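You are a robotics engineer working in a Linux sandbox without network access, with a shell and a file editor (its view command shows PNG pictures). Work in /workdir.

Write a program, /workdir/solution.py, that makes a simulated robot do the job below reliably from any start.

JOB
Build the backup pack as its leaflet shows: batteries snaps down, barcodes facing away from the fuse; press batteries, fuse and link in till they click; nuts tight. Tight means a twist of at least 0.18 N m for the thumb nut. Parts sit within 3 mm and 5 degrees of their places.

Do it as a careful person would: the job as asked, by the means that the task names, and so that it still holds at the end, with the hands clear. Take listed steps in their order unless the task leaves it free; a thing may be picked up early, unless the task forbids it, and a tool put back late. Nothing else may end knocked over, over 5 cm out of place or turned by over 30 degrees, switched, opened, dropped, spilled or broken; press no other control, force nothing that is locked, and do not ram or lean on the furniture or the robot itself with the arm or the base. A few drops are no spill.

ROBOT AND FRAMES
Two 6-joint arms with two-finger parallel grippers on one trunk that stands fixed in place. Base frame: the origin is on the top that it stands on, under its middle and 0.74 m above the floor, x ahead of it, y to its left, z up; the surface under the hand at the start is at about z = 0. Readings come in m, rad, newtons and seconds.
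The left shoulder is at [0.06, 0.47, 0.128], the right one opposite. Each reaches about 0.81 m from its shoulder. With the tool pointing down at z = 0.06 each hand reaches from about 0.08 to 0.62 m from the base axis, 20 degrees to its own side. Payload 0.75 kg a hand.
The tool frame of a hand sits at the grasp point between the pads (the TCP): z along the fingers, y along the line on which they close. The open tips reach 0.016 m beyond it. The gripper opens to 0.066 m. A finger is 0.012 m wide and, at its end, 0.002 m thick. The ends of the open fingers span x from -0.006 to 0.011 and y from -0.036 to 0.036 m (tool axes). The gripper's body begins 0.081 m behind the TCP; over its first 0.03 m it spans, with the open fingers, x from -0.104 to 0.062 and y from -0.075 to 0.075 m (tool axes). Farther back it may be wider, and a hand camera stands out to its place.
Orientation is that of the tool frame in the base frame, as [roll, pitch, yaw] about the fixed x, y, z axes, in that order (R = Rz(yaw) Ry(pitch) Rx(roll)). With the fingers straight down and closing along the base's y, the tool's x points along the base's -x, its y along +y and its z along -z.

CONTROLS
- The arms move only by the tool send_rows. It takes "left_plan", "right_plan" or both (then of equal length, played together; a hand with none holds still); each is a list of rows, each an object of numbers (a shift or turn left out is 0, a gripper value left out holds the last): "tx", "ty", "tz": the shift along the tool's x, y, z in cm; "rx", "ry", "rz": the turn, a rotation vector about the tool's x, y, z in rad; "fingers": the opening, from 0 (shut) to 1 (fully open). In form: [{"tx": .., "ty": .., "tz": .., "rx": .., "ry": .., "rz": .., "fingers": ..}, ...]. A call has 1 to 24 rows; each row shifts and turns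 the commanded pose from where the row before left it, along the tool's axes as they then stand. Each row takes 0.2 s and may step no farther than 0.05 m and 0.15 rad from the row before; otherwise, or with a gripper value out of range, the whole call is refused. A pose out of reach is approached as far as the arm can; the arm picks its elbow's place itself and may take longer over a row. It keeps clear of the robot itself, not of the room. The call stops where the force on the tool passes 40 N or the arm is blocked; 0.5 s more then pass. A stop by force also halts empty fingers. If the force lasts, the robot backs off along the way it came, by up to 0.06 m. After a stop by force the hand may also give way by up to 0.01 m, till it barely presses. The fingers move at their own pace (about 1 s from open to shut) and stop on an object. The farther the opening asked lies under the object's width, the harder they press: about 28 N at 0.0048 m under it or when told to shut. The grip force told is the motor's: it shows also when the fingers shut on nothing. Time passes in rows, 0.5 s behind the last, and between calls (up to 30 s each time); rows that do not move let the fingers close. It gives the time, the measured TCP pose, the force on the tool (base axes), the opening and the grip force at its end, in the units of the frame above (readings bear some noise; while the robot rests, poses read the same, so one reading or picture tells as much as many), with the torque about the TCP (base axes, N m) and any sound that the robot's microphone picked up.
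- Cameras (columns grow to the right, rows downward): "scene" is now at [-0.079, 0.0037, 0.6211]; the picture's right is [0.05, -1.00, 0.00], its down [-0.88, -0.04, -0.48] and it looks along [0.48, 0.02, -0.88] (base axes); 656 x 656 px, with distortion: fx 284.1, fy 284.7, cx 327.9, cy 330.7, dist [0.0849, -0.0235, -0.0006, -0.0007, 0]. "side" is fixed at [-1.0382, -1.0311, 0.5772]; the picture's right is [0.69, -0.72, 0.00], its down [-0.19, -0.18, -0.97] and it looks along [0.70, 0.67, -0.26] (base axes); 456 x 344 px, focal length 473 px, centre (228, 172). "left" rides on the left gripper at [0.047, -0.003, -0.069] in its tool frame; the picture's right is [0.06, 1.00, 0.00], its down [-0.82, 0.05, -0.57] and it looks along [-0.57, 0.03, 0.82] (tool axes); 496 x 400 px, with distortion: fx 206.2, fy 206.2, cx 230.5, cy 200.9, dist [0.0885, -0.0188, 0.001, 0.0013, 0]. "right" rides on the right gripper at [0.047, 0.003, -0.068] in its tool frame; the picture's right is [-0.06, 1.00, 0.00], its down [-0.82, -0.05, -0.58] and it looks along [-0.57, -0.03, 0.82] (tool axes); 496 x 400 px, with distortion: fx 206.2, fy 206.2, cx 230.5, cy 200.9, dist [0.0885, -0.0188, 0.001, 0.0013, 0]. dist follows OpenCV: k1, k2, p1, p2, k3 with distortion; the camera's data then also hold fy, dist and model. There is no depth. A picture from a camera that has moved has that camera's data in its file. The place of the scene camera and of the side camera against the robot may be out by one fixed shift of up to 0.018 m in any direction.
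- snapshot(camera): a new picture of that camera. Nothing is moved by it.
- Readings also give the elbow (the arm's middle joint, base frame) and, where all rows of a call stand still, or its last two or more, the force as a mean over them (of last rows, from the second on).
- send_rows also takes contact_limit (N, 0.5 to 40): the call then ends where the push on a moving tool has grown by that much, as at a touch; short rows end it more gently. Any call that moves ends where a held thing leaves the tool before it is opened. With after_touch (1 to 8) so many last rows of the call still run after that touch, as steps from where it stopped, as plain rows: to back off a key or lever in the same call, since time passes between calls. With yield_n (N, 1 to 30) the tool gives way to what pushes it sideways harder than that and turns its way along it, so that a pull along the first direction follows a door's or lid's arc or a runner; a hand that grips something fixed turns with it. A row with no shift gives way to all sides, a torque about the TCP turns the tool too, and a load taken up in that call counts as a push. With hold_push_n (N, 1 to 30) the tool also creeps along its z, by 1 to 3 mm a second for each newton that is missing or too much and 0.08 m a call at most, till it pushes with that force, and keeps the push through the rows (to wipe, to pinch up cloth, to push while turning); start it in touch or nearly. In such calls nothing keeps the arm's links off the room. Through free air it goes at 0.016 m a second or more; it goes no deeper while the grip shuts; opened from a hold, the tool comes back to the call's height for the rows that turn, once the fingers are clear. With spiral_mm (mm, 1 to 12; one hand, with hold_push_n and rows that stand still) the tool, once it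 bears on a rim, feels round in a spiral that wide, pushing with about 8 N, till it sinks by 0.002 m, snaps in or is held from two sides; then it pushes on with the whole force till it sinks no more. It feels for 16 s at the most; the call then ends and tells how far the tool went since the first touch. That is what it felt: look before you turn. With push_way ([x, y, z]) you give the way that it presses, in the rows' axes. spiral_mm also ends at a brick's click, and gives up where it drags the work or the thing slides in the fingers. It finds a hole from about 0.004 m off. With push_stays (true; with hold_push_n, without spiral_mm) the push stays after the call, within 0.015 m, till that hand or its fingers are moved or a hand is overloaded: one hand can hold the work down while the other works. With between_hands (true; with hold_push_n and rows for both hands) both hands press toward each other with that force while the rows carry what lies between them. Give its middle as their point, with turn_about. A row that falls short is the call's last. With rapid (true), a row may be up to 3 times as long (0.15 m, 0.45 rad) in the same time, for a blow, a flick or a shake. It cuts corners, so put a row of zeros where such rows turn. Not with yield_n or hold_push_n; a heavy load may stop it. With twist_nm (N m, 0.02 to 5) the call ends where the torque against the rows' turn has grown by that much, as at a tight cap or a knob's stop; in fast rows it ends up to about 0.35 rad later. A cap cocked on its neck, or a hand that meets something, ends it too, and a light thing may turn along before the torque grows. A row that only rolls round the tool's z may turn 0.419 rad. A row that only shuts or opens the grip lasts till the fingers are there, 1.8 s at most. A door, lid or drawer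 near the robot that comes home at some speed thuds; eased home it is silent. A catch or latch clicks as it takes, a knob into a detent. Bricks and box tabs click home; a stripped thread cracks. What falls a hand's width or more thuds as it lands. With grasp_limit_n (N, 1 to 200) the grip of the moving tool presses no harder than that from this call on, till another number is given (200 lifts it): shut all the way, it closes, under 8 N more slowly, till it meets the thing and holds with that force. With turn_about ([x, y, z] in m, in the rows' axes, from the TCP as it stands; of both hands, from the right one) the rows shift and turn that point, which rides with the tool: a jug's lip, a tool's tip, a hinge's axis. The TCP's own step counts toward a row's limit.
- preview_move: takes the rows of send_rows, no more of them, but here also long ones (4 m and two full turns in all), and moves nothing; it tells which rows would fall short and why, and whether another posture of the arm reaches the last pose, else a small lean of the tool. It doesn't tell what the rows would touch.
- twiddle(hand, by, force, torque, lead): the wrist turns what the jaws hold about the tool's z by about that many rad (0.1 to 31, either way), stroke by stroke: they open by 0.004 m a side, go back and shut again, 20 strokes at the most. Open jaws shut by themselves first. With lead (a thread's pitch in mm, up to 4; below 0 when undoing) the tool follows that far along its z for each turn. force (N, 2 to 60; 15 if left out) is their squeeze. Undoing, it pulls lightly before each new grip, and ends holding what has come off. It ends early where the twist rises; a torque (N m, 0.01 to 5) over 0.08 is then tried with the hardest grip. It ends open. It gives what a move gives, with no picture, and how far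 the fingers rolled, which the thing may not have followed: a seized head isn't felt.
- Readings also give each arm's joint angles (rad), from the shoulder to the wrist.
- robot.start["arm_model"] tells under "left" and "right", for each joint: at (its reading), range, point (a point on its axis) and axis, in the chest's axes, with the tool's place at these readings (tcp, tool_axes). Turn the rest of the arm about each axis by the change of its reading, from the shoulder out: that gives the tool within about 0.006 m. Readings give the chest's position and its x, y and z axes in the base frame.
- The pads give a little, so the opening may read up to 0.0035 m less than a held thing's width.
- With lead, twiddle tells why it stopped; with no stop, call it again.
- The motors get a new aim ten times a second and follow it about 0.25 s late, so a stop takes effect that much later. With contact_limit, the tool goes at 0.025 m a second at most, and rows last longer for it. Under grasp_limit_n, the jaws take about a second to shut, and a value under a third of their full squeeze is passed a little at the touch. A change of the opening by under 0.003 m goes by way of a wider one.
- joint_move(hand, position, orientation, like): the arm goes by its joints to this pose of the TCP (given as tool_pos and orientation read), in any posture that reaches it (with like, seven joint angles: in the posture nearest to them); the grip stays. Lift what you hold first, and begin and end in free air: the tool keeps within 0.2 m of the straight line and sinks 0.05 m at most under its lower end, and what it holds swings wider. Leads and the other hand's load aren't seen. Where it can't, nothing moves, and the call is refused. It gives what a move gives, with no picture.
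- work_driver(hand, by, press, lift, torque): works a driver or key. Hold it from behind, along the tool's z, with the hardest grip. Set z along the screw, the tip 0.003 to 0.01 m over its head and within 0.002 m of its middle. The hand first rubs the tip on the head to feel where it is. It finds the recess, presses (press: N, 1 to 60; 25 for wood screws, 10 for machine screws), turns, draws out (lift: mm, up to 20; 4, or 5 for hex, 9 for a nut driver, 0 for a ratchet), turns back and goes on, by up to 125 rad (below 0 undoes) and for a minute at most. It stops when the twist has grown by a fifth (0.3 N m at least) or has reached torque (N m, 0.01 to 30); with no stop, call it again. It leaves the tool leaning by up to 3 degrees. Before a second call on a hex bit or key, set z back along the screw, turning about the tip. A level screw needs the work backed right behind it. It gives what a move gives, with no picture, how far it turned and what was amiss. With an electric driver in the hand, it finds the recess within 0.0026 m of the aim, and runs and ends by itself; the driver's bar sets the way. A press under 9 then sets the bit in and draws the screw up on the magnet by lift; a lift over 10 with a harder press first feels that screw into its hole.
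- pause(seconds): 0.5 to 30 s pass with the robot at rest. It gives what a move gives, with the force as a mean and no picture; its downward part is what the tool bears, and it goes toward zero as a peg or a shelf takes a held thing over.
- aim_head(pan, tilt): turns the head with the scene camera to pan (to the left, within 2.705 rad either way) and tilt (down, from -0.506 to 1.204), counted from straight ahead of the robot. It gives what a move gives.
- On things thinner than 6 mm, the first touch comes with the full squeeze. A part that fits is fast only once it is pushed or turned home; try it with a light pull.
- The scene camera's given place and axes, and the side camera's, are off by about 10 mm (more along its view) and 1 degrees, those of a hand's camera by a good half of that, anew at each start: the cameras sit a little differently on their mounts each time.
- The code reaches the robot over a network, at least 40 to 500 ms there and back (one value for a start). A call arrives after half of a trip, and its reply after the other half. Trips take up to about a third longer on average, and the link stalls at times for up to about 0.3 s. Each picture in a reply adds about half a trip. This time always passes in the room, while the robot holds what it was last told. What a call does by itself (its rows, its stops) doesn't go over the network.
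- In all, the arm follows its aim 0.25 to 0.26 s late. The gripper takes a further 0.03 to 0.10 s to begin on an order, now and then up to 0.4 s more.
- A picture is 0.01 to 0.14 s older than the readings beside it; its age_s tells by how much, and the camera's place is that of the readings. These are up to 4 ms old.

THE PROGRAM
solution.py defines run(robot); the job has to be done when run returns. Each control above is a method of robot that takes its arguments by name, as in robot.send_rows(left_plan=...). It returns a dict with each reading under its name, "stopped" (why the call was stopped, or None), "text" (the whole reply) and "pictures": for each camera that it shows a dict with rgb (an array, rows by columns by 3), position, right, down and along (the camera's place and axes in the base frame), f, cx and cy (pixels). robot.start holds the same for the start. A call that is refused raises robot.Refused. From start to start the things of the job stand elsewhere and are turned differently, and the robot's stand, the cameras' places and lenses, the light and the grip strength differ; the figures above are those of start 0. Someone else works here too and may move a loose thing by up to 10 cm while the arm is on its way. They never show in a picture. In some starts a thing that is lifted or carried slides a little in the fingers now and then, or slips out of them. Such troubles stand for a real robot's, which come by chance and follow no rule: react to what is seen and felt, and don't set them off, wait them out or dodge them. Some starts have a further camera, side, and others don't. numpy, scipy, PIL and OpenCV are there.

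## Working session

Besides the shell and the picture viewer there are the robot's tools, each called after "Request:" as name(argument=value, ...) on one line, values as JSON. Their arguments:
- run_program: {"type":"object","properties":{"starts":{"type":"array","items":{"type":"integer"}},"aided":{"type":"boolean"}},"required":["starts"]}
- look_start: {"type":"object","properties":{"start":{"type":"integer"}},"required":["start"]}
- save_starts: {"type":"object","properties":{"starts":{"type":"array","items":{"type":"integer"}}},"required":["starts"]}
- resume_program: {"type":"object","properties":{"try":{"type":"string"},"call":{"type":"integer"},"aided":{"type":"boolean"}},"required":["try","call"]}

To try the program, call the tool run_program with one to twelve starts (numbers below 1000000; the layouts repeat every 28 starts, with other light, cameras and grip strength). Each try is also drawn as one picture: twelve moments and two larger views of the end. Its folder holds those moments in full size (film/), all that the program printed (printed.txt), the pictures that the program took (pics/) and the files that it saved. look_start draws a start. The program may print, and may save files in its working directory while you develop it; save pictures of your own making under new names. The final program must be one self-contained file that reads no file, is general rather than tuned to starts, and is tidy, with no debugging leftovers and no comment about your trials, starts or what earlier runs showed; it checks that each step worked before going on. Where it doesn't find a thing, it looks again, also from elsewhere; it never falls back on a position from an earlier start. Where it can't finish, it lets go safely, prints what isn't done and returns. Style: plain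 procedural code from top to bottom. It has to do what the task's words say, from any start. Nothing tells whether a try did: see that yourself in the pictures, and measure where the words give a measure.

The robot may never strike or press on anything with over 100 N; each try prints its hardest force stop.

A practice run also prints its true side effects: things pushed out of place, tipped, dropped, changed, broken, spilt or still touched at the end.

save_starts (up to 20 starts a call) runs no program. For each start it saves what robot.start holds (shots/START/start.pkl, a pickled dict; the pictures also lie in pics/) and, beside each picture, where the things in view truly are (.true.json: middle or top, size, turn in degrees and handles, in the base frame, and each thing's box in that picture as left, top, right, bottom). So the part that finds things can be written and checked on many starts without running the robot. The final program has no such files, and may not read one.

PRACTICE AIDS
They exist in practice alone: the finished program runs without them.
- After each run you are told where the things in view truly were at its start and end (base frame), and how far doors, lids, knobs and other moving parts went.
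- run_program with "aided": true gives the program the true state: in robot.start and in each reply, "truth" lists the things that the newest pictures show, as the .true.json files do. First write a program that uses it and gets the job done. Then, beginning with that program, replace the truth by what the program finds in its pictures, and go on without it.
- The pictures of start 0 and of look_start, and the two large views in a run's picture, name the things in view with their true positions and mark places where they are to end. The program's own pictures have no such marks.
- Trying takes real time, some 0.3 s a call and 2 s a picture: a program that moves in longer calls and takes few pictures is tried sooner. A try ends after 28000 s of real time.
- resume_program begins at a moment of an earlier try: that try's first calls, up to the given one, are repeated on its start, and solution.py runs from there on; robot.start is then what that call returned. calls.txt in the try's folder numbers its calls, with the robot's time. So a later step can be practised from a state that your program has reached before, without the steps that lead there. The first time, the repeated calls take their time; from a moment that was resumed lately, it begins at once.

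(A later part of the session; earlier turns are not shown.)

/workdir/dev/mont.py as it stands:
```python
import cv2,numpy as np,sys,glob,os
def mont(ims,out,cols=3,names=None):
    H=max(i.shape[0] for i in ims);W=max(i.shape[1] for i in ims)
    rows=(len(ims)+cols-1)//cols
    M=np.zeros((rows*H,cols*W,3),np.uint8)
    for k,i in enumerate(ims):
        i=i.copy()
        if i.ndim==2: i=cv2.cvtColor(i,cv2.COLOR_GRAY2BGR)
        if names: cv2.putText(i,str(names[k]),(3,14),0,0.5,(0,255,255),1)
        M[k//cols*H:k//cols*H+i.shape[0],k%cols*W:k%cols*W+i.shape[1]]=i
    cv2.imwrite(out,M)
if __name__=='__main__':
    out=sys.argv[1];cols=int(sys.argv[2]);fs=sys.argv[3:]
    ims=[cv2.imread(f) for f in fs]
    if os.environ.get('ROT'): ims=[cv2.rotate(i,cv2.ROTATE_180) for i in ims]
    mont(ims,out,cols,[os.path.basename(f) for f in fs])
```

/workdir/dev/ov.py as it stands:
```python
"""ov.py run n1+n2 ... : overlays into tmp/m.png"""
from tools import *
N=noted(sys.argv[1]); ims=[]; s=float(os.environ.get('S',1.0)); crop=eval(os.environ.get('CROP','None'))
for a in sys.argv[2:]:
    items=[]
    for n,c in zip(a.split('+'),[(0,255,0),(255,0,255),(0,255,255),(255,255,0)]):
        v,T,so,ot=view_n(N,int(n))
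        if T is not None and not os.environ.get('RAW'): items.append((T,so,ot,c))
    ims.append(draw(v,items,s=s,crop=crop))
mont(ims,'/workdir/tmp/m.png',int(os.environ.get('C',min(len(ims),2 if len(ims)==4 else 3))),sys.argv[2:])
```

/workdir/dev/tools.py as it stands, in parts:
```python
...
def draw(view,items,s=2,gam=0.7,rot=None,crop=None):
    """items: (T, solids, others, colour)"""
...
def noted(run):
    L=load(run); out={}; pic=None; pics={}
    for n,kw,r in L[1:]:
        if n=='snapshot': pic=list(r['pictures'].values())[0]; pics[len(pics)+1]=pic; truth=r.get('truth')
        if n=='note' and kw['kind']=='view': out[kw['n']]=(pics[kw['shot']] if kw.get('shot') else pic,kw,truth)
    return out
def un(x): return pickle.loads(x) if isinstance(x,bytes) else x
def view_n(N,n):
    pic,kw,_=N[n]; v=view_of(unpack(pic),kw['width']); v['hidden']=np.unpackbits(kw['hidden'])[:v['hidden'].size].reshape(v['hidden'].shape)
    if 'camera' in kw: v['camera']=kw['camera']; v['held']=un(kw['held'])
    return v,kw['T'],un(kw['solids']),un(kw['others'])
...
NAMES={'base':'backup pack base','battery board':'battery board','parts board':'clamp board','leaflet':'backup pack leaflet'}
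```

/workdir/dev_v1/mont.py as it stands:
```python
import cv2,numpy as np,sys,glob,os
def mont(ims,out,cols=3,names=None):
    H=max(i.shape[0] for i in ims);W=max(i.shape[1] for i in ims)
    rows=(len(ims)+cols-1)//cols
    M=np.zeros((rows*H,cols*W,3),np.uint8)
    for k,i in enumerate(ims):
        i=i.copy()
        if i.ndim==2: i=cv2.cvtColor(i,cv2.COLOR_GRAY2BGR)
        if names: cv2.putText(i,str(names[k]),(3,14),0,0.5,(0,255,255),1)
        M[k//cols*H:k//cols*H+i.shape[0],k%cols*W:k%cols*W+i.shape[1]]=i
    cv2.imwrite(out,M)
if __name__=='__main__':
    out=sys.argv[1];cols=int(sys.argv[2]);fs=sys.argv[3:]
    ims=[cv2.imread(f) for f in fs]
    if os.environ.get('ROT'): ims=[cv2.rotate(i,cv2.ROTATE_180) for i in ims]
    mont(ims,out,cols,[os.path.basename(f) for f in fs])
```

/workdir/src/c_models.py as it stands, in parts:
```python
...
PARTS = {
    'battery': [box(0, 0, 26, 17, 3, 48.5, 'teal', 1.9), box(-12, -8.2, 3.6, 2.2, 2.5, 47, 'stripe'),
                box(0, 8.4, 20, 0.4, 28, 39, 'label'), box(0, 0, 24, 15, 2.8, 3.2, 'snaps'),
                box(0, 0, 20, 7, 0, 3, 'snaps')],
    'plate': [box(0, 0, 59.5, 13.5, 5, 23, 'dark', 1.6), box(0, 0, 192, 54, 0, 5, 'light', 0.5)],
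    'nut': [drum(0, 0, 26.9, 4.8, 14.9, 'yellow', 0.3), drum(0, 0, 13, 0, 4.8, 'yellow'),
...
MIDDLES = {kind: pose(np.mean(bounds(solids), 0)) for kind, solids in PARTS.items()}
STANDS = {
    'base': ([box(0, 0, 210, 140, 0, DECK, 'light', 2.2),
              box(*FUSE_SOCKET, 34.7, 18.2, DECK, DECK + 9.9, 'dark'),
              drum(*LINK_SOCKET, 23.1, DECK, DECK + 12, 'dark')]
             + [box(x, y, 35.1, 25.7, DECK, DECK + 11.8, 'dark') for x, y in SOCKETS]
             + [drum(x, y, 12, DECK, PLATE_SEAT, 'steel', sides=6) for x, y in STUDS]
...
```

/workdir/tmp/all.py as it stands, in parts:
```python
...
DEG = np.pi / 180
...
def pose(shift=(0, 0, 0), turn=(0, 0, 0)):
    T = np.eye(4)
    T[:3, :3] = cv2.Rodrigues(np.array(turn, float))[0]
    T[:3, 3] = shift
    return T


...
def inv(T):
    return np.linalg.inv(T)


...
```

```bash
cd /workdir; cat dev/tools.py; cat dev/t1.py; ls runs/025_start26
```

```text
import pickle,numpy as np,cv2,glob,sys,json,time,os
sys.path.insert(0,'/workdir/dev')
from mont import mont
np.set_printoptions(precision=2,suppress=True,linewidth=200)
def load(run):
    a,_,b=str(run).partition('_'); f=sorted(glob.glob(f'/workdir/runs/{int(a):03d}_start{b or "*"}/log.pkl'))[0]
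    return pickle.load(open(f,'rb'))
def unpack(p):
    p=dict(p); p['rgb']=cv2.imdecode(p.pop('png'),1); return p
def src(names='abcdefghijklmn'):
    return '\n'.join(open(f).read() for n in names for f in sorted(glob.glob(f'/workdir/src/{n}_*.py')))
exec(compile(src(),'/workdir/tmp/all.py','exec')); open('/workdir/tmp/all.py','w').write(src())
VERBOSE=[False]
def log(*a,**k):
    if VERBOSE[0]: print(*[round(float(x),3) if isinstance(x,(float,np.floating)) else x for x in a])
def log_reply(*a): pass
def checkpoint(*a): pass
def draw(view,items,s=2,gam=0.7,rot=None,crop=None):
    """items: (T, solids, others, colour)"""
    i=np.clip(view['rgb'][:,:,::-1]*0.5,0,1)**gam*255
    i=cv2.resize(i.astype(np.uint8),None,fx=s,fy=s,interpolation=cv2.INTER_CUBIC)
    for T,so,ot,c in items:
        m=outline(view,T,so,ot)
        if len(m['points'])==0: continue
        for u,v in (pixels_of(view,T,m['points'])+0.5)*s-0.5: cv2.circle(i,(int(round(u*8)),int(round(v*8))),6,c,-1,cv2.LINE_AA,3)
    if crop is not None: i=i[int(crop[1]*s):int(crop[3]*s),int(crop[0]*s):int(crop[2]*s)]
    return cv2.rotate(i,cv2.ROTATE_180) if (view['width'] is not None if rot is None else rot) else i
def noted(run):
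    L=load(run); out={}; pic=None; pics={}
    for n,kw,r in L[1:]:
        if n=='snapshot': pic=list(r['pictures'].values())[0]; pics[len(pics)+1]=pic; truth=r.get('truth')
        if n=='note' and kw['kind']=='view': out[kw['n']]=(pics[kw['shot']] if kw.get('shot') else pic,kw,truth)
    return out
def un(x): return pickle.loads(x) if isinstance(x,bytes) else x
def view_n(N,n):
    pic,kw,_=N[n]; v=view_of(unpack(pic),kw['width']); v['hidden']=np.unpackbits(kw['hidden'])[:v['hidden'].size].reshape(v['hidden'].shape)
    if 'camera' in kw: v['camera']=kw['camera']; v['held']=un(kw['held'])
    return v,kw['T'],un(kw['solids']),un(kw['others'])
def fresh_world():
    return dict(parts=[dict(kind=kind, on=stand, at=T) for stand in STOCK for kind, T in STOCK[stand]])
NAMES={'base':'backup pack base','battery board':'battery board','parts board':'clamp board','leaflet':'backup pack leaflet'}
from tools import *
import tools
def true_world(s):
    world=fresh_world(); st=pickle.load(open(f'/workdir/shots/{s}/start.pkl','rb')); tr={}
    for f in glob.glob(f'/workdir/shots/{s}/pics/*.true.json'): tr.update({t['name']:t for t in json.load(open(f))['things']})
    view=view_of(st['pictures']['scene'])
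    ROUGH={'base': (0.16, 0.0), 'battery board': (0.16, 0.28), 'parts board': (0.16, -0.24),'leaflet':(0.29,0.05)}
    off=None
    for stand,(x,y) in ROUGH.items():
        t=tr.get(NAMES[stand])
        if t is None or off is None: T=find_stand(view,world,stand,pose((x,y,0),(0,0,-90*DEG)),0.13)
        if t is not None:
            W=pose((*t['centre'][:2],0),(0,0,t['yaw']*DEG))@at(0,-96.5*(stand=='leaflet'))
            if off is None: off=W@inv(T)
        else: W=off@T
        world[stand]=W
    for p in world['parts']: p['failures']=[]
    return world
def worlds():
    f='/workdir/tmp/worlds.pkl'
    if not os.path.exists(f): pickle.dump([true_world(s) for s in range(28)],open(f,'wb'))
    return pickle.load(open(f,'rb'))
def fake_arms(shift=(0,0,0)):
    return [dict(hand=h,fix=dict(shift=np.array(shift,float),skew=np.eye(3)),fixes=[]) for h in('left','right')]
def steps(world):
    P=world['parts']
    return [(p,at(*s,DECK)) for p,s in zip(P[:6],SOCKETS)]+[(P[6],at(0,20,PLATE_SEAT)),(P[7],at(*STUDS[0],NUT_SEAT)),(P[8],at(*STUDS[1],NUT_SEAT)),(P[9],at(*FUSE_SOCKET,DECK)),(P[10],at(*LINK_SOCKET,DECK))]
def simulate(world,arms,part,seat):
    o=[]
    for k in range(6):
        r=plan(world,arms,part,seat)
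        if r is None: o.append('NONE'); break
        arm,g,pl=r
        o.append('%s%d/%d:%d,%d'%(arm['hand'][0],g['width']/MM,round((g['opening']-g['width'])/MM),round(lean_of(place_of(world,part)@g['at'])/DEG),round(lean_of(pl['at']@g['at'])/DEG)))
        part.update(on=pl['stand'],at=pl['at'])
        if pl['seat']: break
    part.update(on='base',at=seat)
    return '>'.join(o)
if __name__=='__main__':
    print({k:len(g['at']) for k,g in GRASPS.items()})
    rng=np.random.default_rng(0)
    for s,world in enumerate(worlds()):
        t0=time.time(); arms=fake_arms()
        for p in world['parts'][:6]: p['at']=p['at']@at(yaw=180*rng.integers(2))
        print(s,' '.join(simulate(world,arms,p,seat) for p,seat in steps(world)),'%.0fs'%(time.time()-t0),flush=True)
calls.txt
film
film.png
log.pkl
log.txt
pics
printed.txt
solution.py
state_ready.pkl
state_step1.pkl
state_step2.pkl
state_step3.pkl
state_step4.pkl
```

```bash
cd /workdir/dev; S=2 CROP="(110,100,380,400)" C=3 python3 ov.py 25_26 63 65 69 71 77 80
```

```text
(no output)
```

View /workdir/tmp/m.png

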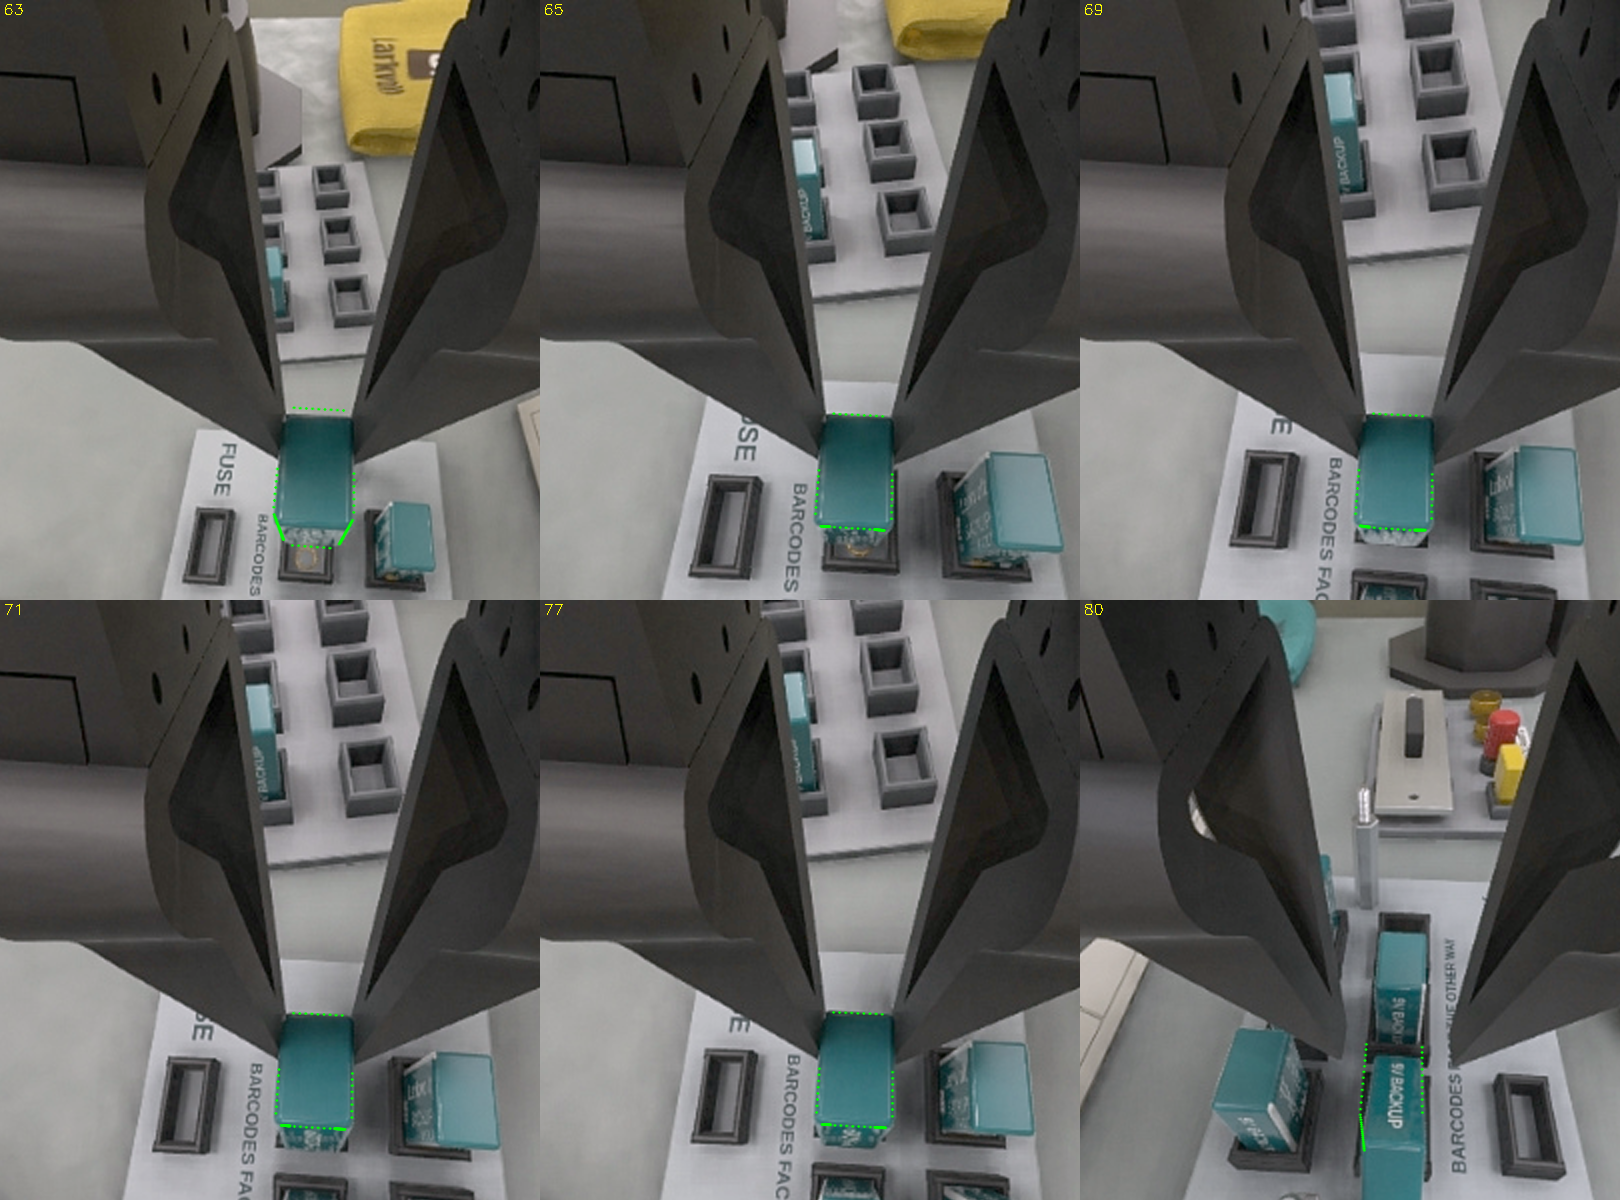

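```bash
cd /workdir/dev; cat > h1.py <<'EOF'
"""held fits against truth"""
from tools import *
TN=dict(battery='backup battery', plate='clamp plate', nut='thumb nut', fuse='fuse carrier', link='link plug')
def frame_of(solids, ref):
    A,B=ref[0]['points'],solids[0]['points']; a,b=A.mean(0),B.mean(0)
    R=Rotation.align_vectors(B-b,A-a)[0].as_matrix(); T=np.eye(4); T[:3,:3]=R; T[:3,3]=b-R@a; return T
def cases(run):
    N=noted(run); out=[]
    for n in sorted(N):
        pic,kw,truth=N[n]
        if kw['what'][0]!='held' or n+1 not in N or not truth: continue
        k2=N[n+1][1]; stand=k2['what'][1]; kind=kw['what'][1]
        S=k2['T']@frame_of(un(k2['solids']),STANDS[stand])
        ts=[t for t in truth if t['name']==NAMES[stand]]
        if not ts: continue
        W=pose((*ts[0]['centre'][:2],0),(0,0,ts[0]['yaw']*DEG))
        P=kw['T']@frame_of(un(kw['solids']),PARTS[kind])
        Pw=W@inv(S)@P
        c=(Pw@MIDDLES[kind])[:3,3]
        t=min([t for t in truth if t['name']==TN[kind]],key=lambda t:np.linalg.norm(t['centre']-c),default=None)
        if t is None: continue
        R=(W@inv(S)@kw['T'])[:3,:3]
        out.append(dict(run=run,n=n,kind=kind,what=kw['what'],err=R.T@(c-t['centre'])*1000,tilt=np.arccos(Pw[2,2])/DEG,true=t,toW=W@inv(S),N=N))
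    return out
if __name__=='__main__':
    for run in sys.argv[1:]:
        for c in cases(run):
            print(run,c['n'],c['kind'],'%.2f'%c['what'][2],c['what'][4],'err',c['err'].round(1),'tilt %.1f'%c['tilt'],c['true']['tilt'])
EOF
python3 h1.py 24_0 24_26 25_0 25_26 | cut -c1-150
```

```text
24_0 26 battery 0.92 [ 0.53  0.15  0.07 -0.05 -0.69  0.01] err [ 0.3  0.1 -1. ] tilt 0.9 0
24_0 32 battery 0.86 [-0.07 -0.04 -0.01  0.07 -0.02 -0.05] err [ 0.1  0.1 -0.8] tilt 0.4 2
24_0 38 battery 0.93 [ 0.39  0.24  0.06 -0.14 -0.23  0.12] err [ 0.9 -0.1 -1.3] tilt 0.6 1
24_0 44 battery 0.77 [ 0.55 -0.01  0.06  0.04 -0.48  0.04] err [ 0.9 -0.2 -1.5] tilt 0.4 0
24_26 26 battery 0.97 [ 0.86  0.12  0.05 -0.06  0.61  0.08] err [-0.  -0.4 -0.9] tilt 0.8 1
24_26 34 battery 0.68 [ 0.25  0.01  0.01 -0.01  0.5  -0.  ] err [-0.2 -0.7 -1.5] tilt 0.6 0
24_26 36 battery 0.72 [-0.02  0.08 -0.   -0.12  0.05  0.01] err [ 0.2 -0.2 -0.6] tilt 0.3 1
25_0 19 battery 0.90 [-0.    0.21  0.03 -0.11 -0.3   0.06] err [ 0.5 -0.4 -1.2] tilt 0.5 1
25_0 31 battery 0.94 [-0.05  0.08  0.   -0.05  0.26  0.08] err [ 0.1  0.2 -0.7] tilt 0.2 1
25_0 37 battery 0.92 [ 0.62  0.18  0.07 -0.06 -0.18  0.09] err [ 0.9  0.  -1.2] tilt 0.3 0
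25_0 47 battery 0.70 [ 0.11  0.04  0.02  0.03 -0.22  0.02] err [ 0.1  0.5 -0.9] tilt 0.2 0
25_0 57 battery 0.92 [ 0.08 -0.07  0.03 -0.04 -0.25 -0.03] err [-0.2  0.1 -1.5] tilt 0.7 1
25_0 59 battery 0.68 [-0.09 -0.06  0.   -0.05  0.02  0.  ] err [-0.3 -0.7 -1.4] tilt 0.3 1
25_0 65 battery 0.79 [ 0.18  0.11  0.02 -0.09 -0.11  0.08] err [-0.1 -0.1 -0.6] tilt 0.2 0
25_0 71 plate 0.68 [-0.09  0.03  0.23 -0.02 -3.55  0.19] err [-1.2 -0.5 -1.1] tilt 3.4 0
25_0 73 plate 0.71 [ 0.05  0.04  0.11 -0.01 -0.45 -0.  ] err [-1.   0.1 -0.7] tilt 0.5 4
25_0 81 nut 0.90 [ 0.51 -0.05  0.07 -0.    0.4   0.01] err [-0.3  0.4 -1.3] tilt 0.9 0
25_0 95 nut 0.96 [ 0.42  0.    0.02 -0.01 -0.28  0.  ] err [ 0.1 -0.2 -1.1] tilt 0.4 1
25_0 99 nut 0.92 [-0.16 -0.01  0.03 -0.01  0.07  0.  ] err [-0.7  0.  -0.3] tilt 0.6 1
25_0 101 nut 0.94 [-0.27  0.03  0.01 -0.01  0.45 -0.01] err [-1.3  0.3  0.3] tilt 0.8 2
25_0 115 fuse 0.88 [-0.01  0.07  0.06  0.03  0.23 -0.02] err [ 0.3 -0.6 -0.6] tilt 0.1 1
25_0 117 fuse 0.88 [ 0.03  0.06  0.03  0.04  0.25 -0.06] err [-0.5 -0.2 -1. ] tilt 0.3 1
25_0 123 link 0.97 [-0.66 -0.   -0.04 -0.   -0.2  -0.  ] err [-0.7 -0.6 -0.5] tilt 0.3 0
25_26 19 battery 0.92 [ 1.73 -0.06  0.09  0.1   0.47 -0.05] err [ 1.1 -0.2 -0.7] tilt 0.5 1
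25_26 32 battery 0.64 [ 0.2   0.05  0.   -0.11  0.74 -0.01] err [ 0.2 -1.  -2. ] tilt 1.1 1
25_26 34 battery 0.71 [ 0.01  0.04  0.   -0.11  0.22 -0.01] err [ 0.1 -0.9 -1.4] tilt 0.0 1
25_26 40 battery 0.93 [-0.66  0.14 -0.03 -0.06 -0.38  0.06] err [ 0.9  0.4 -1.6] tilt 0.5 0
25_26 50 battery 0.77 [-1.26  0.05  9.17  0.04 -2.57 -0.04] err [ 1.3  0.7 -2.4] tilt 2.5 2
25_26 52 battery 0.87 [ 0.06  0.06  0.02  0.02 -0.27  0.  ] err [ 1.6  0.5 -1.7] tilt 0.6 1
25_26 63 battery 0.62 [ 0.24  0.03  0.02 -0.02 -1.46  0.03] err [ 0.   0.9 -3. ] tilt 1.4 4
25_26 65 battery 0.90 [-0.04  0.04  2.3   0.03 -8.83 -0.2 ] err [-3.2  0.3  0.3] tilt 9.0 3
25_26 67 battery 0.91 [ 0.06 -0.01 -0.01  0.01  0.24  0.  ] err [-2.3  0.9 -0.1] tilt 0.8 6
25_26 69 battery 0.90 [-0.09  0.06 -0.01  0.02  0.1  -0.23] err [-2.4  0.3  0.3] tilt 0.4 6
25_26 71 battery 0.66 [-0.16  0.01 -0.01  0.03 -0.34 -0.16] err [-4.4  0.6  0.5] tilt 0.5 9
25_26 73 battery 0.79 [-0.18  0.04 -0.01  0.07 -0.2  -0.34] err [-4.   0.4  0.2] tilt 0.4 9
25_26 75 battery 0.80 [ 0.2   0.02 -0.   -0.01  0.11  0.06] err [-3.5  0.   0.6] tilt 0.2 8
25_26 77 battery 0.85 [-0.29 -0.05 -0.01  0.02 -0.12 -0.13] err [-4.2 -0.3  1.6] tilt 0.2 8
```

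```bash
cd /workdir/dev; cat > h2.py <<'EOF'
from tools import *
ims=[];names=[]
for run,ns in (('25_26',[63,69,71,32,50]),('24_26',[34]),('25_0',[47,59])):
    N=noted(run)
    for n in ns:
        v,T,so,ot=view_n(N,n); crop=(190,110,290,220)
        a=draw(v,[],s=4,crop=crop); b=draw(v,[(T,so,ot,(0,255,0))],s=4,crop=crop)
        t=v['channels']['teal'][crop[1]:crop[3],crop[0]:crop[2]]
        t=cv2.rotate(cv2.resize(cv2.applyColorMap(np.clip(t*400+30,0,255).astype(np.uint8),cv2.COLORMAP_TURBO),None,fx=4,fy=4,interpolation=cv2.INTER_NEAREST),cv2.ROTATE_180)
        ims+= [b,t]; names+=[f'{run} {n}','']
mont(ims,'/workdir/tmp/m.png',4,names)
EOF
python3 h2.py
```

```text
(no output)
```

View /workdir/tmp/m.png

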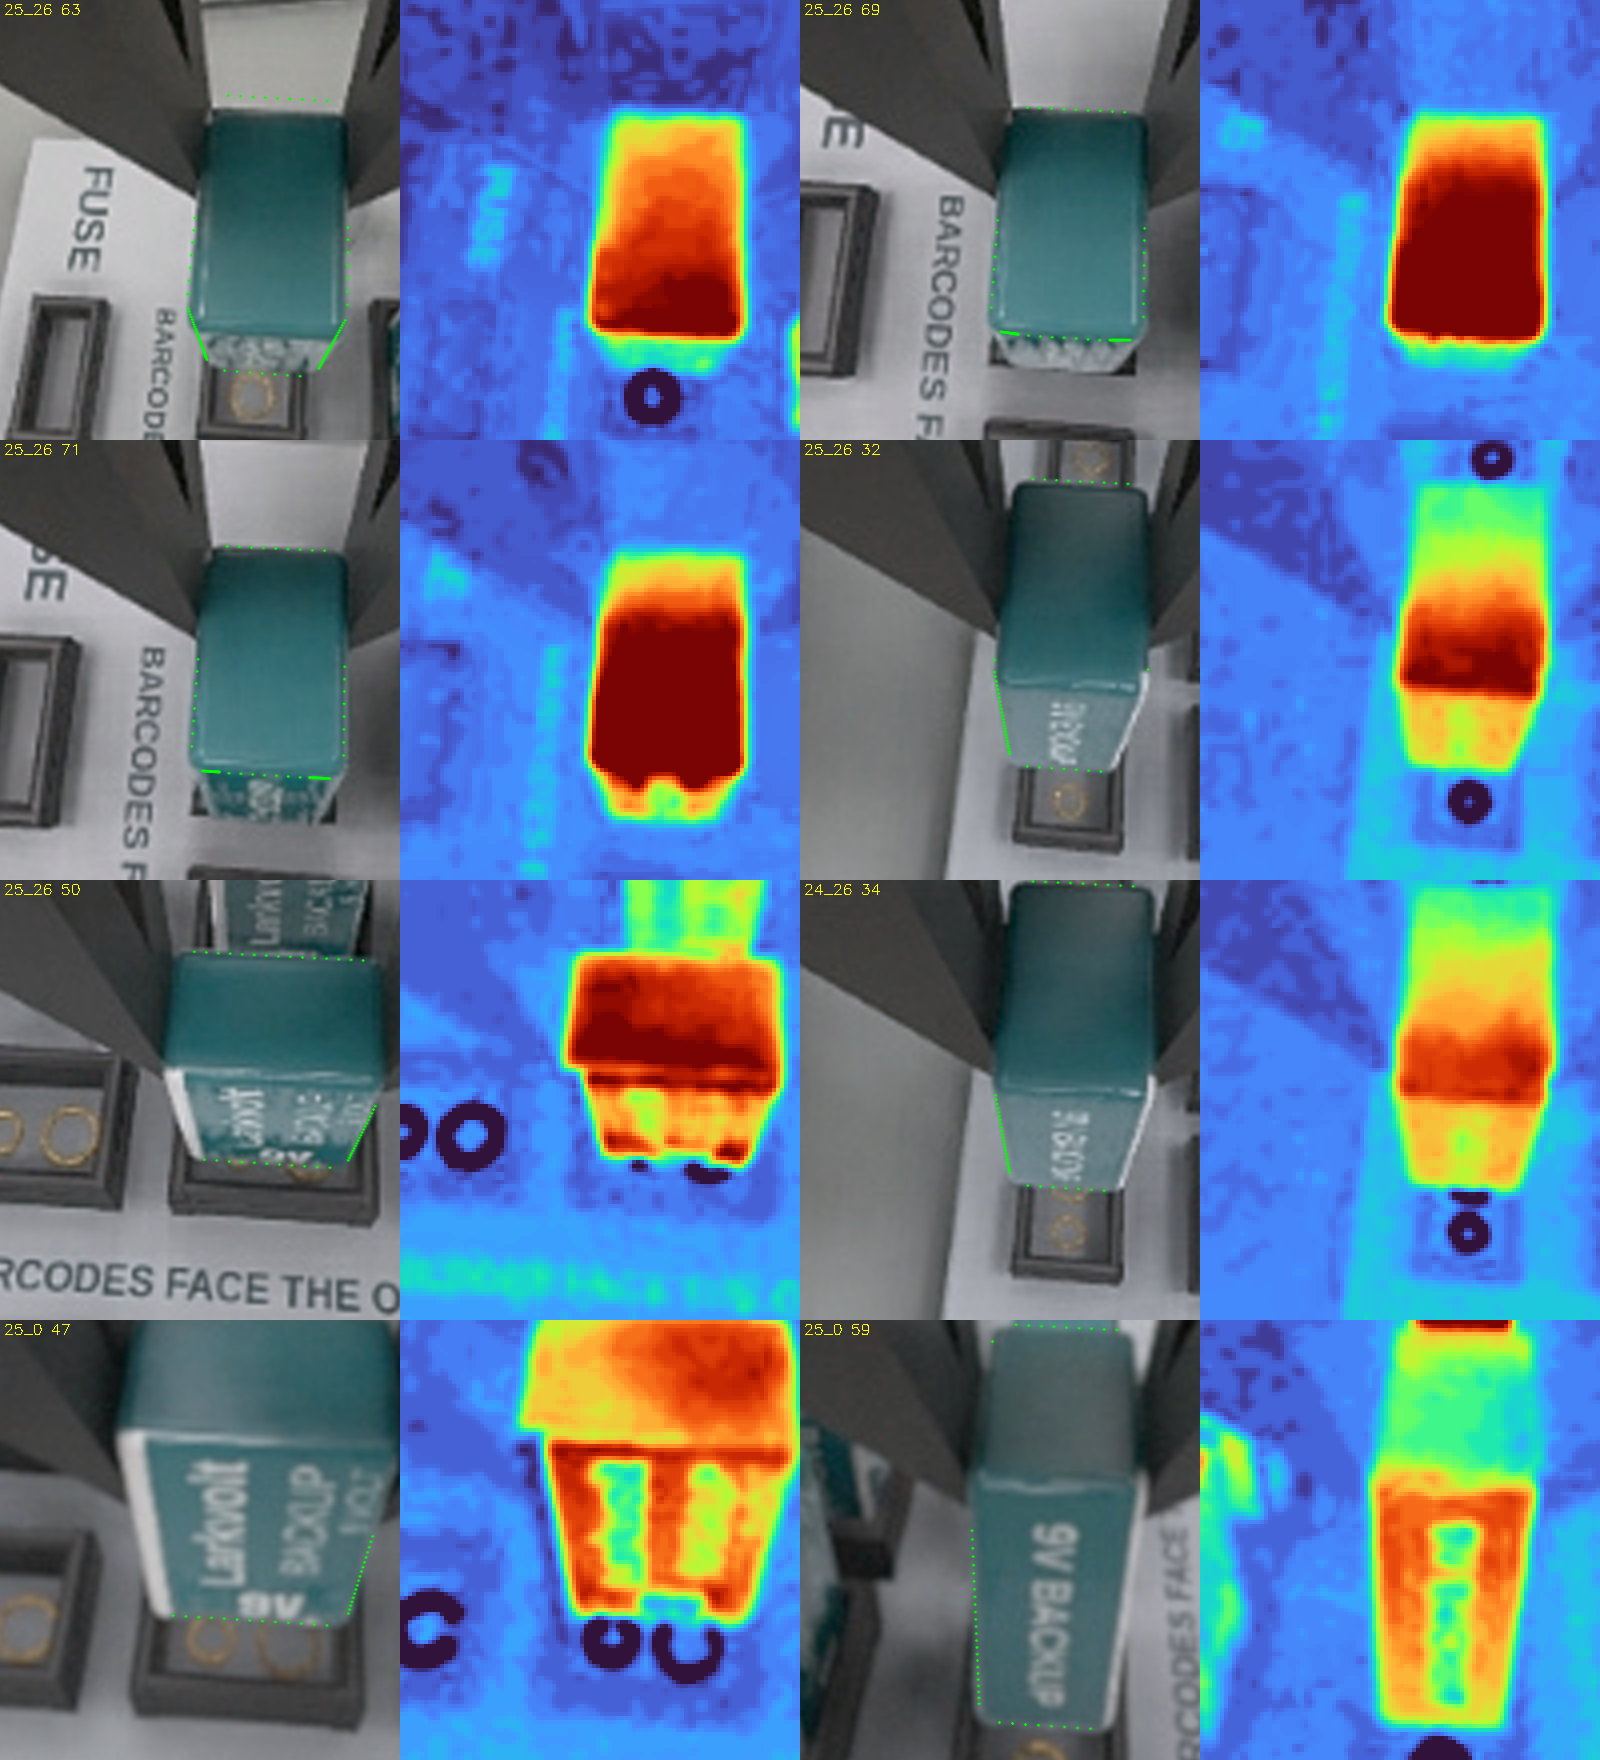

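```bash
cd /workdir; grep -h -E "entered|pressed|SEATED|spiral|  down" runs/025_start0/log.txt runs/024_start0/log.txt | cut -c13-170; grep -h -E "entered|pressed|spiral" runs/025_start26/log.txt | head -9 | cut -c13-150
```

```text
 entered battery [ 0.32 -0.29  6.48  0.24 -0.06 -0.01] [ 0.9 -0.9  3.6] TRUE [0.198, 0.021, 0.052] yaw -89.0 tilt 1 foot 27
 pressed 13 [ 0.23 -0.28 -0.02  0.12  0.05 -0.06] [-0.8  1.4 14.1] snap
 SEATED battery [ 0.21 -0.03 -0.02  0.06  0.28  0.02] TRUE [0.198, 0.021, 0.045] yaw -89.0 tilt 1 foot 21
 entered battery [-0.39  0.32  7.81  0.12  0.14  0.16] [-0.7  1.2  4.9] TRUE [0.197, 0.065, 0.054] yaw -89.0 tilt 0 foot 29
 pressed 13 [-0.34  0.11 -0.58  0.    0.19  0.11] [ 0.6  1.7 10.7] snap
 SEATED battery [ 0.1  -0.15 -0.03  0.01 -0.15  0.13] TRUE [0.197, 0.065, 0.045] yaw -89.0 tilt 0 foot 21
 entered battery [-0.34 -0.08  6.91  0.06 -0.07 -0.02] [-0.2  1.3  5.1] TRUE [0.199, -0.023, 0.052] yaw -89.0 tilt 1 foot 27
 pressed 13 [-0.06 -0.4   0.52 -0.05  0.15 -0.02] [-1.6  2.2 16.3] snap
 SEATED battery [ 0.24  0.07  0.   -0.12 -0.24 -0.15] TRUE [0.199, -0.023, 0.045] yaw -89.0 tilt 1 foot 21
 entered battery [ 0.04  0.25  6.74  0.17 -0.21 -0.03] [0.4 2.  2.9] TRUE [0.156, 0.02, 0.052] yaw -89.0 tilt 1 foot 28
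 pressed 13 [-0.25  0.15 -0.26  0.17  0.02 -0.09] [-0.1  3.  14.6] snap
 SEATED battery [ 0.12  0.14  0.01 -0.12 -0.23  0.1 ] TRUE [0.156, 0.02, 0.045] yaw -89.0 tilt 1 foot 21
 entered battery [-0.71 -0.28  6.44  0.11  0.29  0.06] [-0.6  1.4  3.8] TRUE [0.155, 0.064, 0.052] yaw -88.0 tilt 0 foot 28
 pressed 13 [ 0.19 -0.41 -0.06  0.1   0.29 -0.23] [-0.9  4.8 15.8] snap
 SEATED battery [-0.06 -0.03 -0.01  0.12 -0.   -0.04] TRUE [0.155, 0.064, 0.045] yaw -89.0 tilt 1 foot 21
 entered battery [-0.09 -0.36  6.02  0.1  -0.14  0.06] [-1.1  0.9  4.5] TRUE [0.157, -0.024, 0.051] yaw -89.0 tilt 0 foot 27
 pressed 13 [ 0.22 -0.36 -0.38  0.1  -0.37  0.06] [-0.7  2.8 14.4] snap
 SEATED battery [ 0.27 -0.11  0.   -0.1  -0.42 -0.05] TRUE [0.157, -0.024, 0.045] yaw -89.0 tilt 0 foot 21
 entered plate [ 0.41  0.4   6.07 -0.01 -0.    0.03] [ 0.8  0.3 -0.9] TRUE [0.177, 0.02, 0.086] yaw -89.0 tilt 4 foot 73
 down [-0.07  0.08  2.17 -0.07  0.17  0.02] [-0.5 -0.5  6.4]
 SEATED plate [ 0.26 -0.17  0.07 -0.41  0.18  0.3 ] TRUE [0.176, 0.02, 0.082] yaw -89.0 tilt 0 foot 70
 entered nut [ 0.05 -0.3   7.01 -0.18  0.07 -0.18] [-1.5 -1.3 11.6] TRUE [0.178, -0.061, 0.088] yaw 0.0 tilt 0 foot 81
 entered nut [ 1.29 -1.62 10.06 -0.72 -0.27 -0.09] [ 0.9  1.6 11.5] TRUE [0.176, 0.101, 0.092] yaw -179.0 tilt 2 foot 84
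 entered nut [ 0.62  0.03  6.36  0.12 -0.13  0.07] [-0.4  1.2  9.8] TRUE [0.175, 0.103, 0.088] yaw -179.0 tilt 0 foot 81
 entered fuse [-0.32  0.02  6.05 -0.03  0.13 -0.14] [ 0.5 -0.2  3.6] TRUE [0.107, 0.059, 0.045] yaw -89.0 tilt 1 foot 27
 pressed 13 [-0.45 -0.08 -0.54 -0.03  0.02 -0.14] [-0.5 -0.5 12.3] snap
 SEATED fuse [-0.09  0.   -0.04 -0.03  0.03 -0.21] TRUE [0.107, 0.059, 0.038] yaw -89.0 tilt 1 foot 21
 entered link [-0.06  0.12  7.83 -0.04  0.23  0.05] [ 1.8 -1.2  3.3] TRUE [0.109, -0.021, 0.047] yaw 91.0 tilt 0 foot 29
 pressed 13 [-0.09  0.12 -0.57 -0.04  0.29  0.05] [ 0.8 -1.3 12.9] snap
 SEATED link [-0.01 -0.13 -0.01  0.03  0.09 -0.04] TRUE [0.109, -0.021, 0.039] yaw 91.0 tilt 0 foot 21
 entered battery [-0.13  0.16  6.36  0.06  0.15  0.11] [-0.6  1.2  3.7] TRUE [0.198, 0.021, 0.052] yaw -89.0 tilt 1 foot 27
 pressed 13 [-0.28 -0.03 -0.03 -0.05  0.21  0.11] [-0.7  2.5 15.7] snap
 SEATED battery [ 0.08  0.06 -0.01 -0.02  0.02  0.05] TRUE [0.198, 0.021, 0.045] yaw -89.0 tilt 1 foot 21
 entered battery [-0.87  0.08  6.22  0.1   0.16  0.03] [-0.3  1.8  3.7] TRUE [0.197, 0.065, 0.052] yaw -89.0 tilt 1 foot 27
 pressed 13 [-0.06  0.17 -0.78  0.1  -0.07  0.09] [-1.   0.8 14.8] snap
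 SEATED battery [ 0.05 -0.27 -0.03 -0.05 -0.4  -0.06] TRUE [0.197, 0.065, 0.045] yaw -89.0 tilt 1 foot 21
 entered battery [-0.17  0.03  6.93 -0.11  0.16  0.03] [0.4 0.9 3.7] TRUE [0.199, -0.023, 0.052] yaw -89.0 tilt 1 foot 28
 pressed 13 [-0.52 -0.23 -0.15 -0.39  0.22  0.15] [-0.5  2.4 14.4] snap
 SEATED battery [ 0.19  0.06 -0.01 -0.13 -0.21 -0.21] TRUE [0.199, -0.023, 0.045] yaw -89.0 tilt 1 foot 21
 entered battery [-0.08 -0.02  6.35 -0.15  0.27  0.27] [0.1 1.1 3.9] TRUE [0.156, 0.02, 0.052] yaw -88.0 tilt 1 foot 28
 pressed 13 [-0.17 -0.01 -0.15 -0.26  0.27  0.39] [-0.6  1.  15.9] snap
 SEATED battery [ 0.19  0.17  0.01 -0.14 -0.24  0.16] TRUE [0.156, 0.02, 0.045] yaw -88.0 tilt 1 foot 21
 entered battery [-0.5   0.7   6.84 -0.07  0.15  0.03] [0.3 1.5 2.1] TRUE [0.205, 0.034, 0.052] yaw -94.0 tilt 1 foot 28
 pressed 13 [-0.31  0.58  0.05 -0.13  0.28 -0.15] [-0.7  1.7 13.7] snap
 entered battery [ 0.02  0.39  7.07  0.01 -0.1   0.08] [ 0.3 -0.8  3.2] TRUE [0.207, 0.078, 0.052] yaw -94.0 tilt 1 foot 27
 pressed 13 [ 0.12  0.63  0.57  0.   -0.12 -0.32] [-0.7 -0.5 14.9] snap
 entered battery [-0.31  0.1   7.45  0.02  0.1  -0.05] [ 1.1 -0.1  3.6] TRUE [0.201, -0.01, 0.053] yaw -94.0 tilt 0 foot 28
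 pressed 13 [-0.12  0.26 -0.15 -0.04  0.19 -0.39] [-0.6  2.1 12.7] snap
 entered battery [-0.06 -0.23  7.97 -0.05  0.04 -0.37] [-0.5  0.9  3. ] TRUE [0.163, 0.036, 0.052] yaw -94.0 tilt 1 foot 27
 pressed 13 [ 0.5  -0.28  1.8  -0.34 -0.16 -0.55] [ 0.9  0.8 14.9] snap
 entered battery [ 2.19 -0.31 10.72 -0.12 -0.57 -0.34] [-0.8  3.8 11.4] TRUE [0.164, 0.076, 0.058] yaw -95.0 tilt 7 foot 32
```

```bash
cd /workdir; awk '/CHECKPOINT step7/{f=1} /CHECKPOINT step9/{f=0} f' runs/025_start0/log.txt | cut -c1-230 | grep -v -E "sight |settle"
```

```text
 151  230.0  CHECKPOINT step7 cpu 25
 151  230.0  plan nut right total 5.914 first 5.914 base SEAT [82. 20. 75.] w 27.0 37.0 tip [ 3.  -0.   3.5] lean 0.0 0.0
 153  235.5 [078] part nut 0.838 38 0.899 [ 0.01 -0.05 -0.    0.01 -0.04  0.01]
 155  237.6 [080] part nut 0.796 58 0.943 [-0.01 -0.07  0.    0.05  0.01  0.04]
 157  240.3  at grasp [-0.74  0.81  0.15 -0.24 -0.17 -0.23] [0.2 0.6 1.7]
 158  241.3  gripped 26.1 [-0.53  0.72  0.45 -0.24 -0.17 -0.23] [-1.7 -0.1  5. ]
 161  246.8 [081] held nut 0.905 57 [ 0.51 -0.05  0.07 -0.    0.4   0.01]
 163  250.0  entered nut [ 0.05 -0.3   7.01 -0.18  0.07 -0.18] [-1.5 -1.3 11.6] TRUE [0.178, -0.061, 0.088] yaw 0.0 tilt 0 foot 81
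 166  253.4  stroke True 1.54 6.767 [ 0.01 -0.39  6.46] 26.4 [-0.08, -0.02, 0.01]
 171  264.0  stroke True 5.69 5.862 [ 0.11 -0.19  6.76] 25.9 [-0.02, -0.03, 0.08]
 176  270.4 [084] part nut 0.829 63 0.945 [ 0.07  0.07 -0.18  0.04 -0.05  0.01]
 176  270.4  nut at [81.92 20.09 80.68] TRUE [0.178, -0.061, 0.087] yaw -57.0 tilt 0 foot 80
 182  282.1  stroke True 5.693 4.772 [0.1  0.2  5.51] 24.6 [-0.03, -0.02, 0.02]
 187  292.5  stroke True 5.688 3.867 [0.   1.   5.71] 24.8 [-0.06, 0.02, 0.03]
 192  302.5  stroke True 5.684 2.962 [0.   0.9  5.61] 24.4 [-0.06, -0.01, 0.02]
 197  312.7  stroke True 5.684 2.057 [0.2  1.6  5.31] 24.6 [-0.02, -0.02, 0.03]
 202  322.8  stroke True 5.684 1.153 [0.2  1.5  4.81] 24.7 [-0.09, -0.09, 0.07]
 207  331.9   > send_rows ['stopped in row 10 (right hand): the torque grew by the amount asked; the commanded pose is now the measured one']
 207  331.9  stroke False 3.417 0.609 [-3.6  -3.2   4.01] 25.0 [-0.1, -0.02, -0.18]
 212  336.8 [086] part nut 0.852 63 0.953 [ 0.06  0.03  0.01  0.02 -0.04  0.02]
 212  336.8  nut at [81.97 20.07 75.62] TRUE [0.178, -0.061, 0.082] yaw -15.0 tilt 0 foot 75
 217  346.0   > send_rows ['stopped in row 13 (right hand): the torque grew by the amount asked; the commanded pose is now the measured one']
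 217  346.0  stroke False 0.56 0.53 [-3.53  2.34  1.62] 24.8 [0.1, -0.03, -0.36]
 222  350.8 [088] part nut 0.851 64 0.953 [ 0.04  0.02  0.07 -0.01 -0.01  0.01]
 222  350.8  nut at [81.98 20.04 75.6 ] TRUE [0.178, -0.061, 0.082] yaw -28.0 tilt 0 foot 75
 227  357.3   > send_rows ['stopped in row 5 (right hand): the torque grew by the amount asked; the commanded pose is now the measured one']
 227  357.3  stroke False 0.148 0.574 [1.02 0.12 1.59] 24.3 [-0.15, 0.01, -0.2]
 232  361.6 [090] part nut 0.85 63 0.95 [ 0.02  0.01  0.04  0.01 -0.04  0.01]
 232  361.6  nut at [81.99 20.03 75.62] TRUE [0.178, -0.061, 0.082] yaw -28.0 tilt 0 foot 75
 232  361.6  CHECKPOINT step8 cpu 30
 232  361.6  plan nut right total 12.1 first 6.042 base rest [ 80.  -40.   22.1] w 27.0 37.0 tip [ 0.39 -0.    7.03] lean 7.5 7.5
 234  373.7 [092] part nut 0.817 37 0.918 [-0.01 -0.02 -0.   -0.02 -0.03  0.05]
 236  376.1 [094] part nut 0.817 60 0.939 [-0.03  0.05  0.   -0.12 -0.05  0.2 ]
 238  379.1  at grasp [-0.12  0.15 -0.19  0.28 -0.23  0.3 ] [1.2 0.2 1. ]
 239  380.2  gripped 26.4 [-0.08 -0.26  0.71  0.01 -0.11  0.41] [ 0.4 -1.5  8.5]
 242  386.1 [095] held nut 0.965 65 [ 0.42  0.    0.02 -0.01 -0.28  0.  ]
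 244  390.6  put down [-0.01 -0.11  0.08  0.13 -0.06 -0.05] [-0.3  1.3  5.3]
 247  393.7  plan nut left total 6.058 first 6.058 base SEAT [-82.  20.  75.] w 27.0 37.0 tip [-3.   0.   3.5] lean 0.0 0.0
 250  402.6 [098] part nut 0.842 62 0.924 [-0.15 -0.12 -0.02 -0.01 -0.06  0.02]
 252  405.4  at grasp [-0.77 -1.92 -0.72  0.26 -0.16 -0.16] [-0.2  0.3  0.4]
 253  406.4  gripped 26.0 [-0.79 -0.92  0.08  0.03 -0.15 -0.1 ] [-0.1  1.8  1.7]
 256  410.5 [099] held nut 0.92 56 [-0.16 -0.01  0.03 -0.01  0.07  0.  ]
 260  415.6  entered nut [ 1.29 -1.62 10.06 -0.72 -0.27 -0.09] [ 0.9  1.6 11.5] TRUE [0.176, 0.101, 0.092] yaw -179.0 tilt 2 foot 84
 263  417.7 [101] held nut 0.942 55 [-0.27  0.03  0.01 -0.01  0.45 -0.01]
 265  421.1  entered nut [ 0.62  0.03  6.36  0.12 -0.13  0.07] [-0.4  1.2  9.8] TRUE [0.175, 0.103, 0.088] yaw -179.0 tilt 0 foot 81
 268  425.8  stroke True 4.228 5.683 [-0.44  0.7   6.03] 26.3 [0.03, 0.02, 0.06]
 273  436.4  stroke True 5.681 4.779 [ 0.56 -0.7   6.53] 25.6 [0.03, -0.01, 0.07]
 279  447.6 [104] part nut 0.833 61 0.938 [ 0.16  0.11 -0.12 -0.01 -0.03 -0.  ]
 279  447.6  nut at [-82.1   20.17  79.66] TRUE [0.175, 0.103, 0.087] yaw -28.0 tilt 0 foot 79
 285  457.9  stroke True 5.684 3.759 [ 0.13 -0.41  7.65] 24.4 [0.04, 0.04, 0.02]
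 290  468.3  stroke True 5.681 2.855 [ 0.83 -1.51  7.55] 24.3 [-0.02, -0.01, 0.01]
 295  478.4  stroke True 5.69 1.949 [ 0.93 -1.61  7.15] 24.6 [-0.02, -0.06, 0.04]
 300  489.0  stroke True 5.685 1.045 [ 1.03 -1.71  6.25] 24.7 [-0.01, 0.0, 0.05]
 305  499.4  stroke True 5.681 0.14 [ 1.23 -1.81  5.15] 24.7 [-0.02, 0.03, 0.05]
 310  508.2   > send_rows ['stopped in row 5 (left hand): the torque grew by the amount asked; the commanded pose is now the measured one']
 310  508.2  stroke False 1.524 0 [-12.47   0.49   4.85] 16.4 [0.05, 0.03, -0.02]
 315  512.4 [106] part nut 0.828 61 0.946 [ 0.16  0.13  0.02 -0.05 -0.   -0.01]
 315  512.4  nut at [-82.12  20.17  75.02] TRUE [0.175, 0.103, 0.082] yaw 165.0 tilt 0 foot 75
 320  519.3   > send_rows ['stopped in row 4 (left hand): the torque grew by the amount asked; the commanded pose is now the measured one']
 320  519.3  stroke False 0.112 0 [ 0.18 -0.39  2.81] 24.5 [-0.05, 0.03, 0.04]
 325  523.3 [108] part nut 0.814 60 0.944 [ 0.17  0.1  -0.01 -0.03  0.01 -0.  ]
 325  523.3  nut at [-82.09  20.17  74.99] TRUE [0.175, 0.103, 0.082] yaw 158.0 tilt 0 foot 75
 330  529.8   > send_rows ['stopped in row 3 (left hand): the torque grew by the amount asked; the commanded pose is now the measured one']
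 330  529.8  stroke False 0.049 0 [-0.32  0.    2.62] 24.0 [-0.04, 0.02, -0.17]
 335  533.7 [110] part nut 0.819 60 0.944 [ 0.16  0.11 -0.01 -0.04  0.    0.  ]
 335  533.7  nut at [-82.1   20.16  74.99] TRUE [0.175, 0.103, 0.082] yaw 157.0 tilt 0 foot 75
```

```bash
cd /workdir; grep -l twiddle runs/*/solution.py dev*/*.py src_v1/* 2>/dev/null | head; for f in $(grep -l twiddle runs/*/log.txt runs/*/printed.txt 2>/dev/null); do echo $f; grep -A1 twiddle $f | cut -c1-420 | head -14; done; cat runs/025_start0/printed.txt | tail -5
```

```text
runs/017_start11/solution.py
dev/x9.py
dev_v1/x9.py
runs/017_start11/log.txt
  16  314.8   > twiddle None ['fingers rolled: 3.002', 'strokes: 2']
  16  314.8  twiddled [ -0.61   0.55   5.42   0.56   0.3  -50.91] [ 0.1  0.5 -1.3] 0.042
  16  314.8  [{'name': 'thumb nut', 'centre': [0.181, -0.027, 0.088], 'size': [0.027, 0.027, 0.015], 'yaw': -167.0, 'tilt': 0, 'foot_top_z': [0.081, 0.096]}, {'name': 'thumb nut', 'centre': [0.108, -0.313, 0.016], 'size': [0.027, 0.027, 0.015], 'yaw': 90.0, 'tilt': 0, 'foot_top_z': [0.008, 0.023]}]
--
  18  388.3   > twiddle None ['fingers rolled: 10.001', 'strokes: 5']
  18  388.3  twiddled [   2.72   -2.84   -1.31   -2.15    0.87 -172.25] [ 0.3 -0.5  0.4] 0.066
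  18  388.3  [{'name': 'thumb nut', 'centre': [0.181, -0.027, 0.086], 'size': [0.027, 0.027, 0.015], 'yaw': -15.0, 'tilt': 0, 'foot_top_z': [0.079, 0.094]}, {'name': 'thumb nut', 'centre': [0.108, -0.313, 0.016], 'size': [0.027, 0.027, 0.015], 'yaw': 90.0, 'tilt': 0, 'foot_top_z': [0.008, 0.023]}]
--
  20  451.1   > twiddle None ['fingers rolled: 15.533', 'strokes: 5']
  20  451.1  twiddled [ -1.46   1.56  -5.41  -0.84  -1.36 -70.42] [0.7 1.3 0.4] 0.066
  20  451.1  [{'name': 'thumb nut', 'centre': [0.181, -0.027, 0.084], 'size': [0.027, 0.027, 0.015], 'yaw': 175.0, 'tilt': 0, 'foot_top_z': [0.076, 0.091]}, {'name': 'thumb nut', 'centre': [0.108, -0.313, 0.016], 'size': [0.027, 0.027, 0.015], 'yaw': 90.0, 'tilt': 0, 'foot_top_z': [0.008, 0.023]}]
--
  22  500.4   > twiddle the grip shut on nothing ['fingers rolled: 6.458', 'strokes: 3', 'stopped: the grip shut on nothing']
  22  500.4  twiddled [ 6.23 -3.76 -4.64 -0.9   0.73 96.96] [-2.1  2.5 -2.5] 0.039
The backup pack is built.
```

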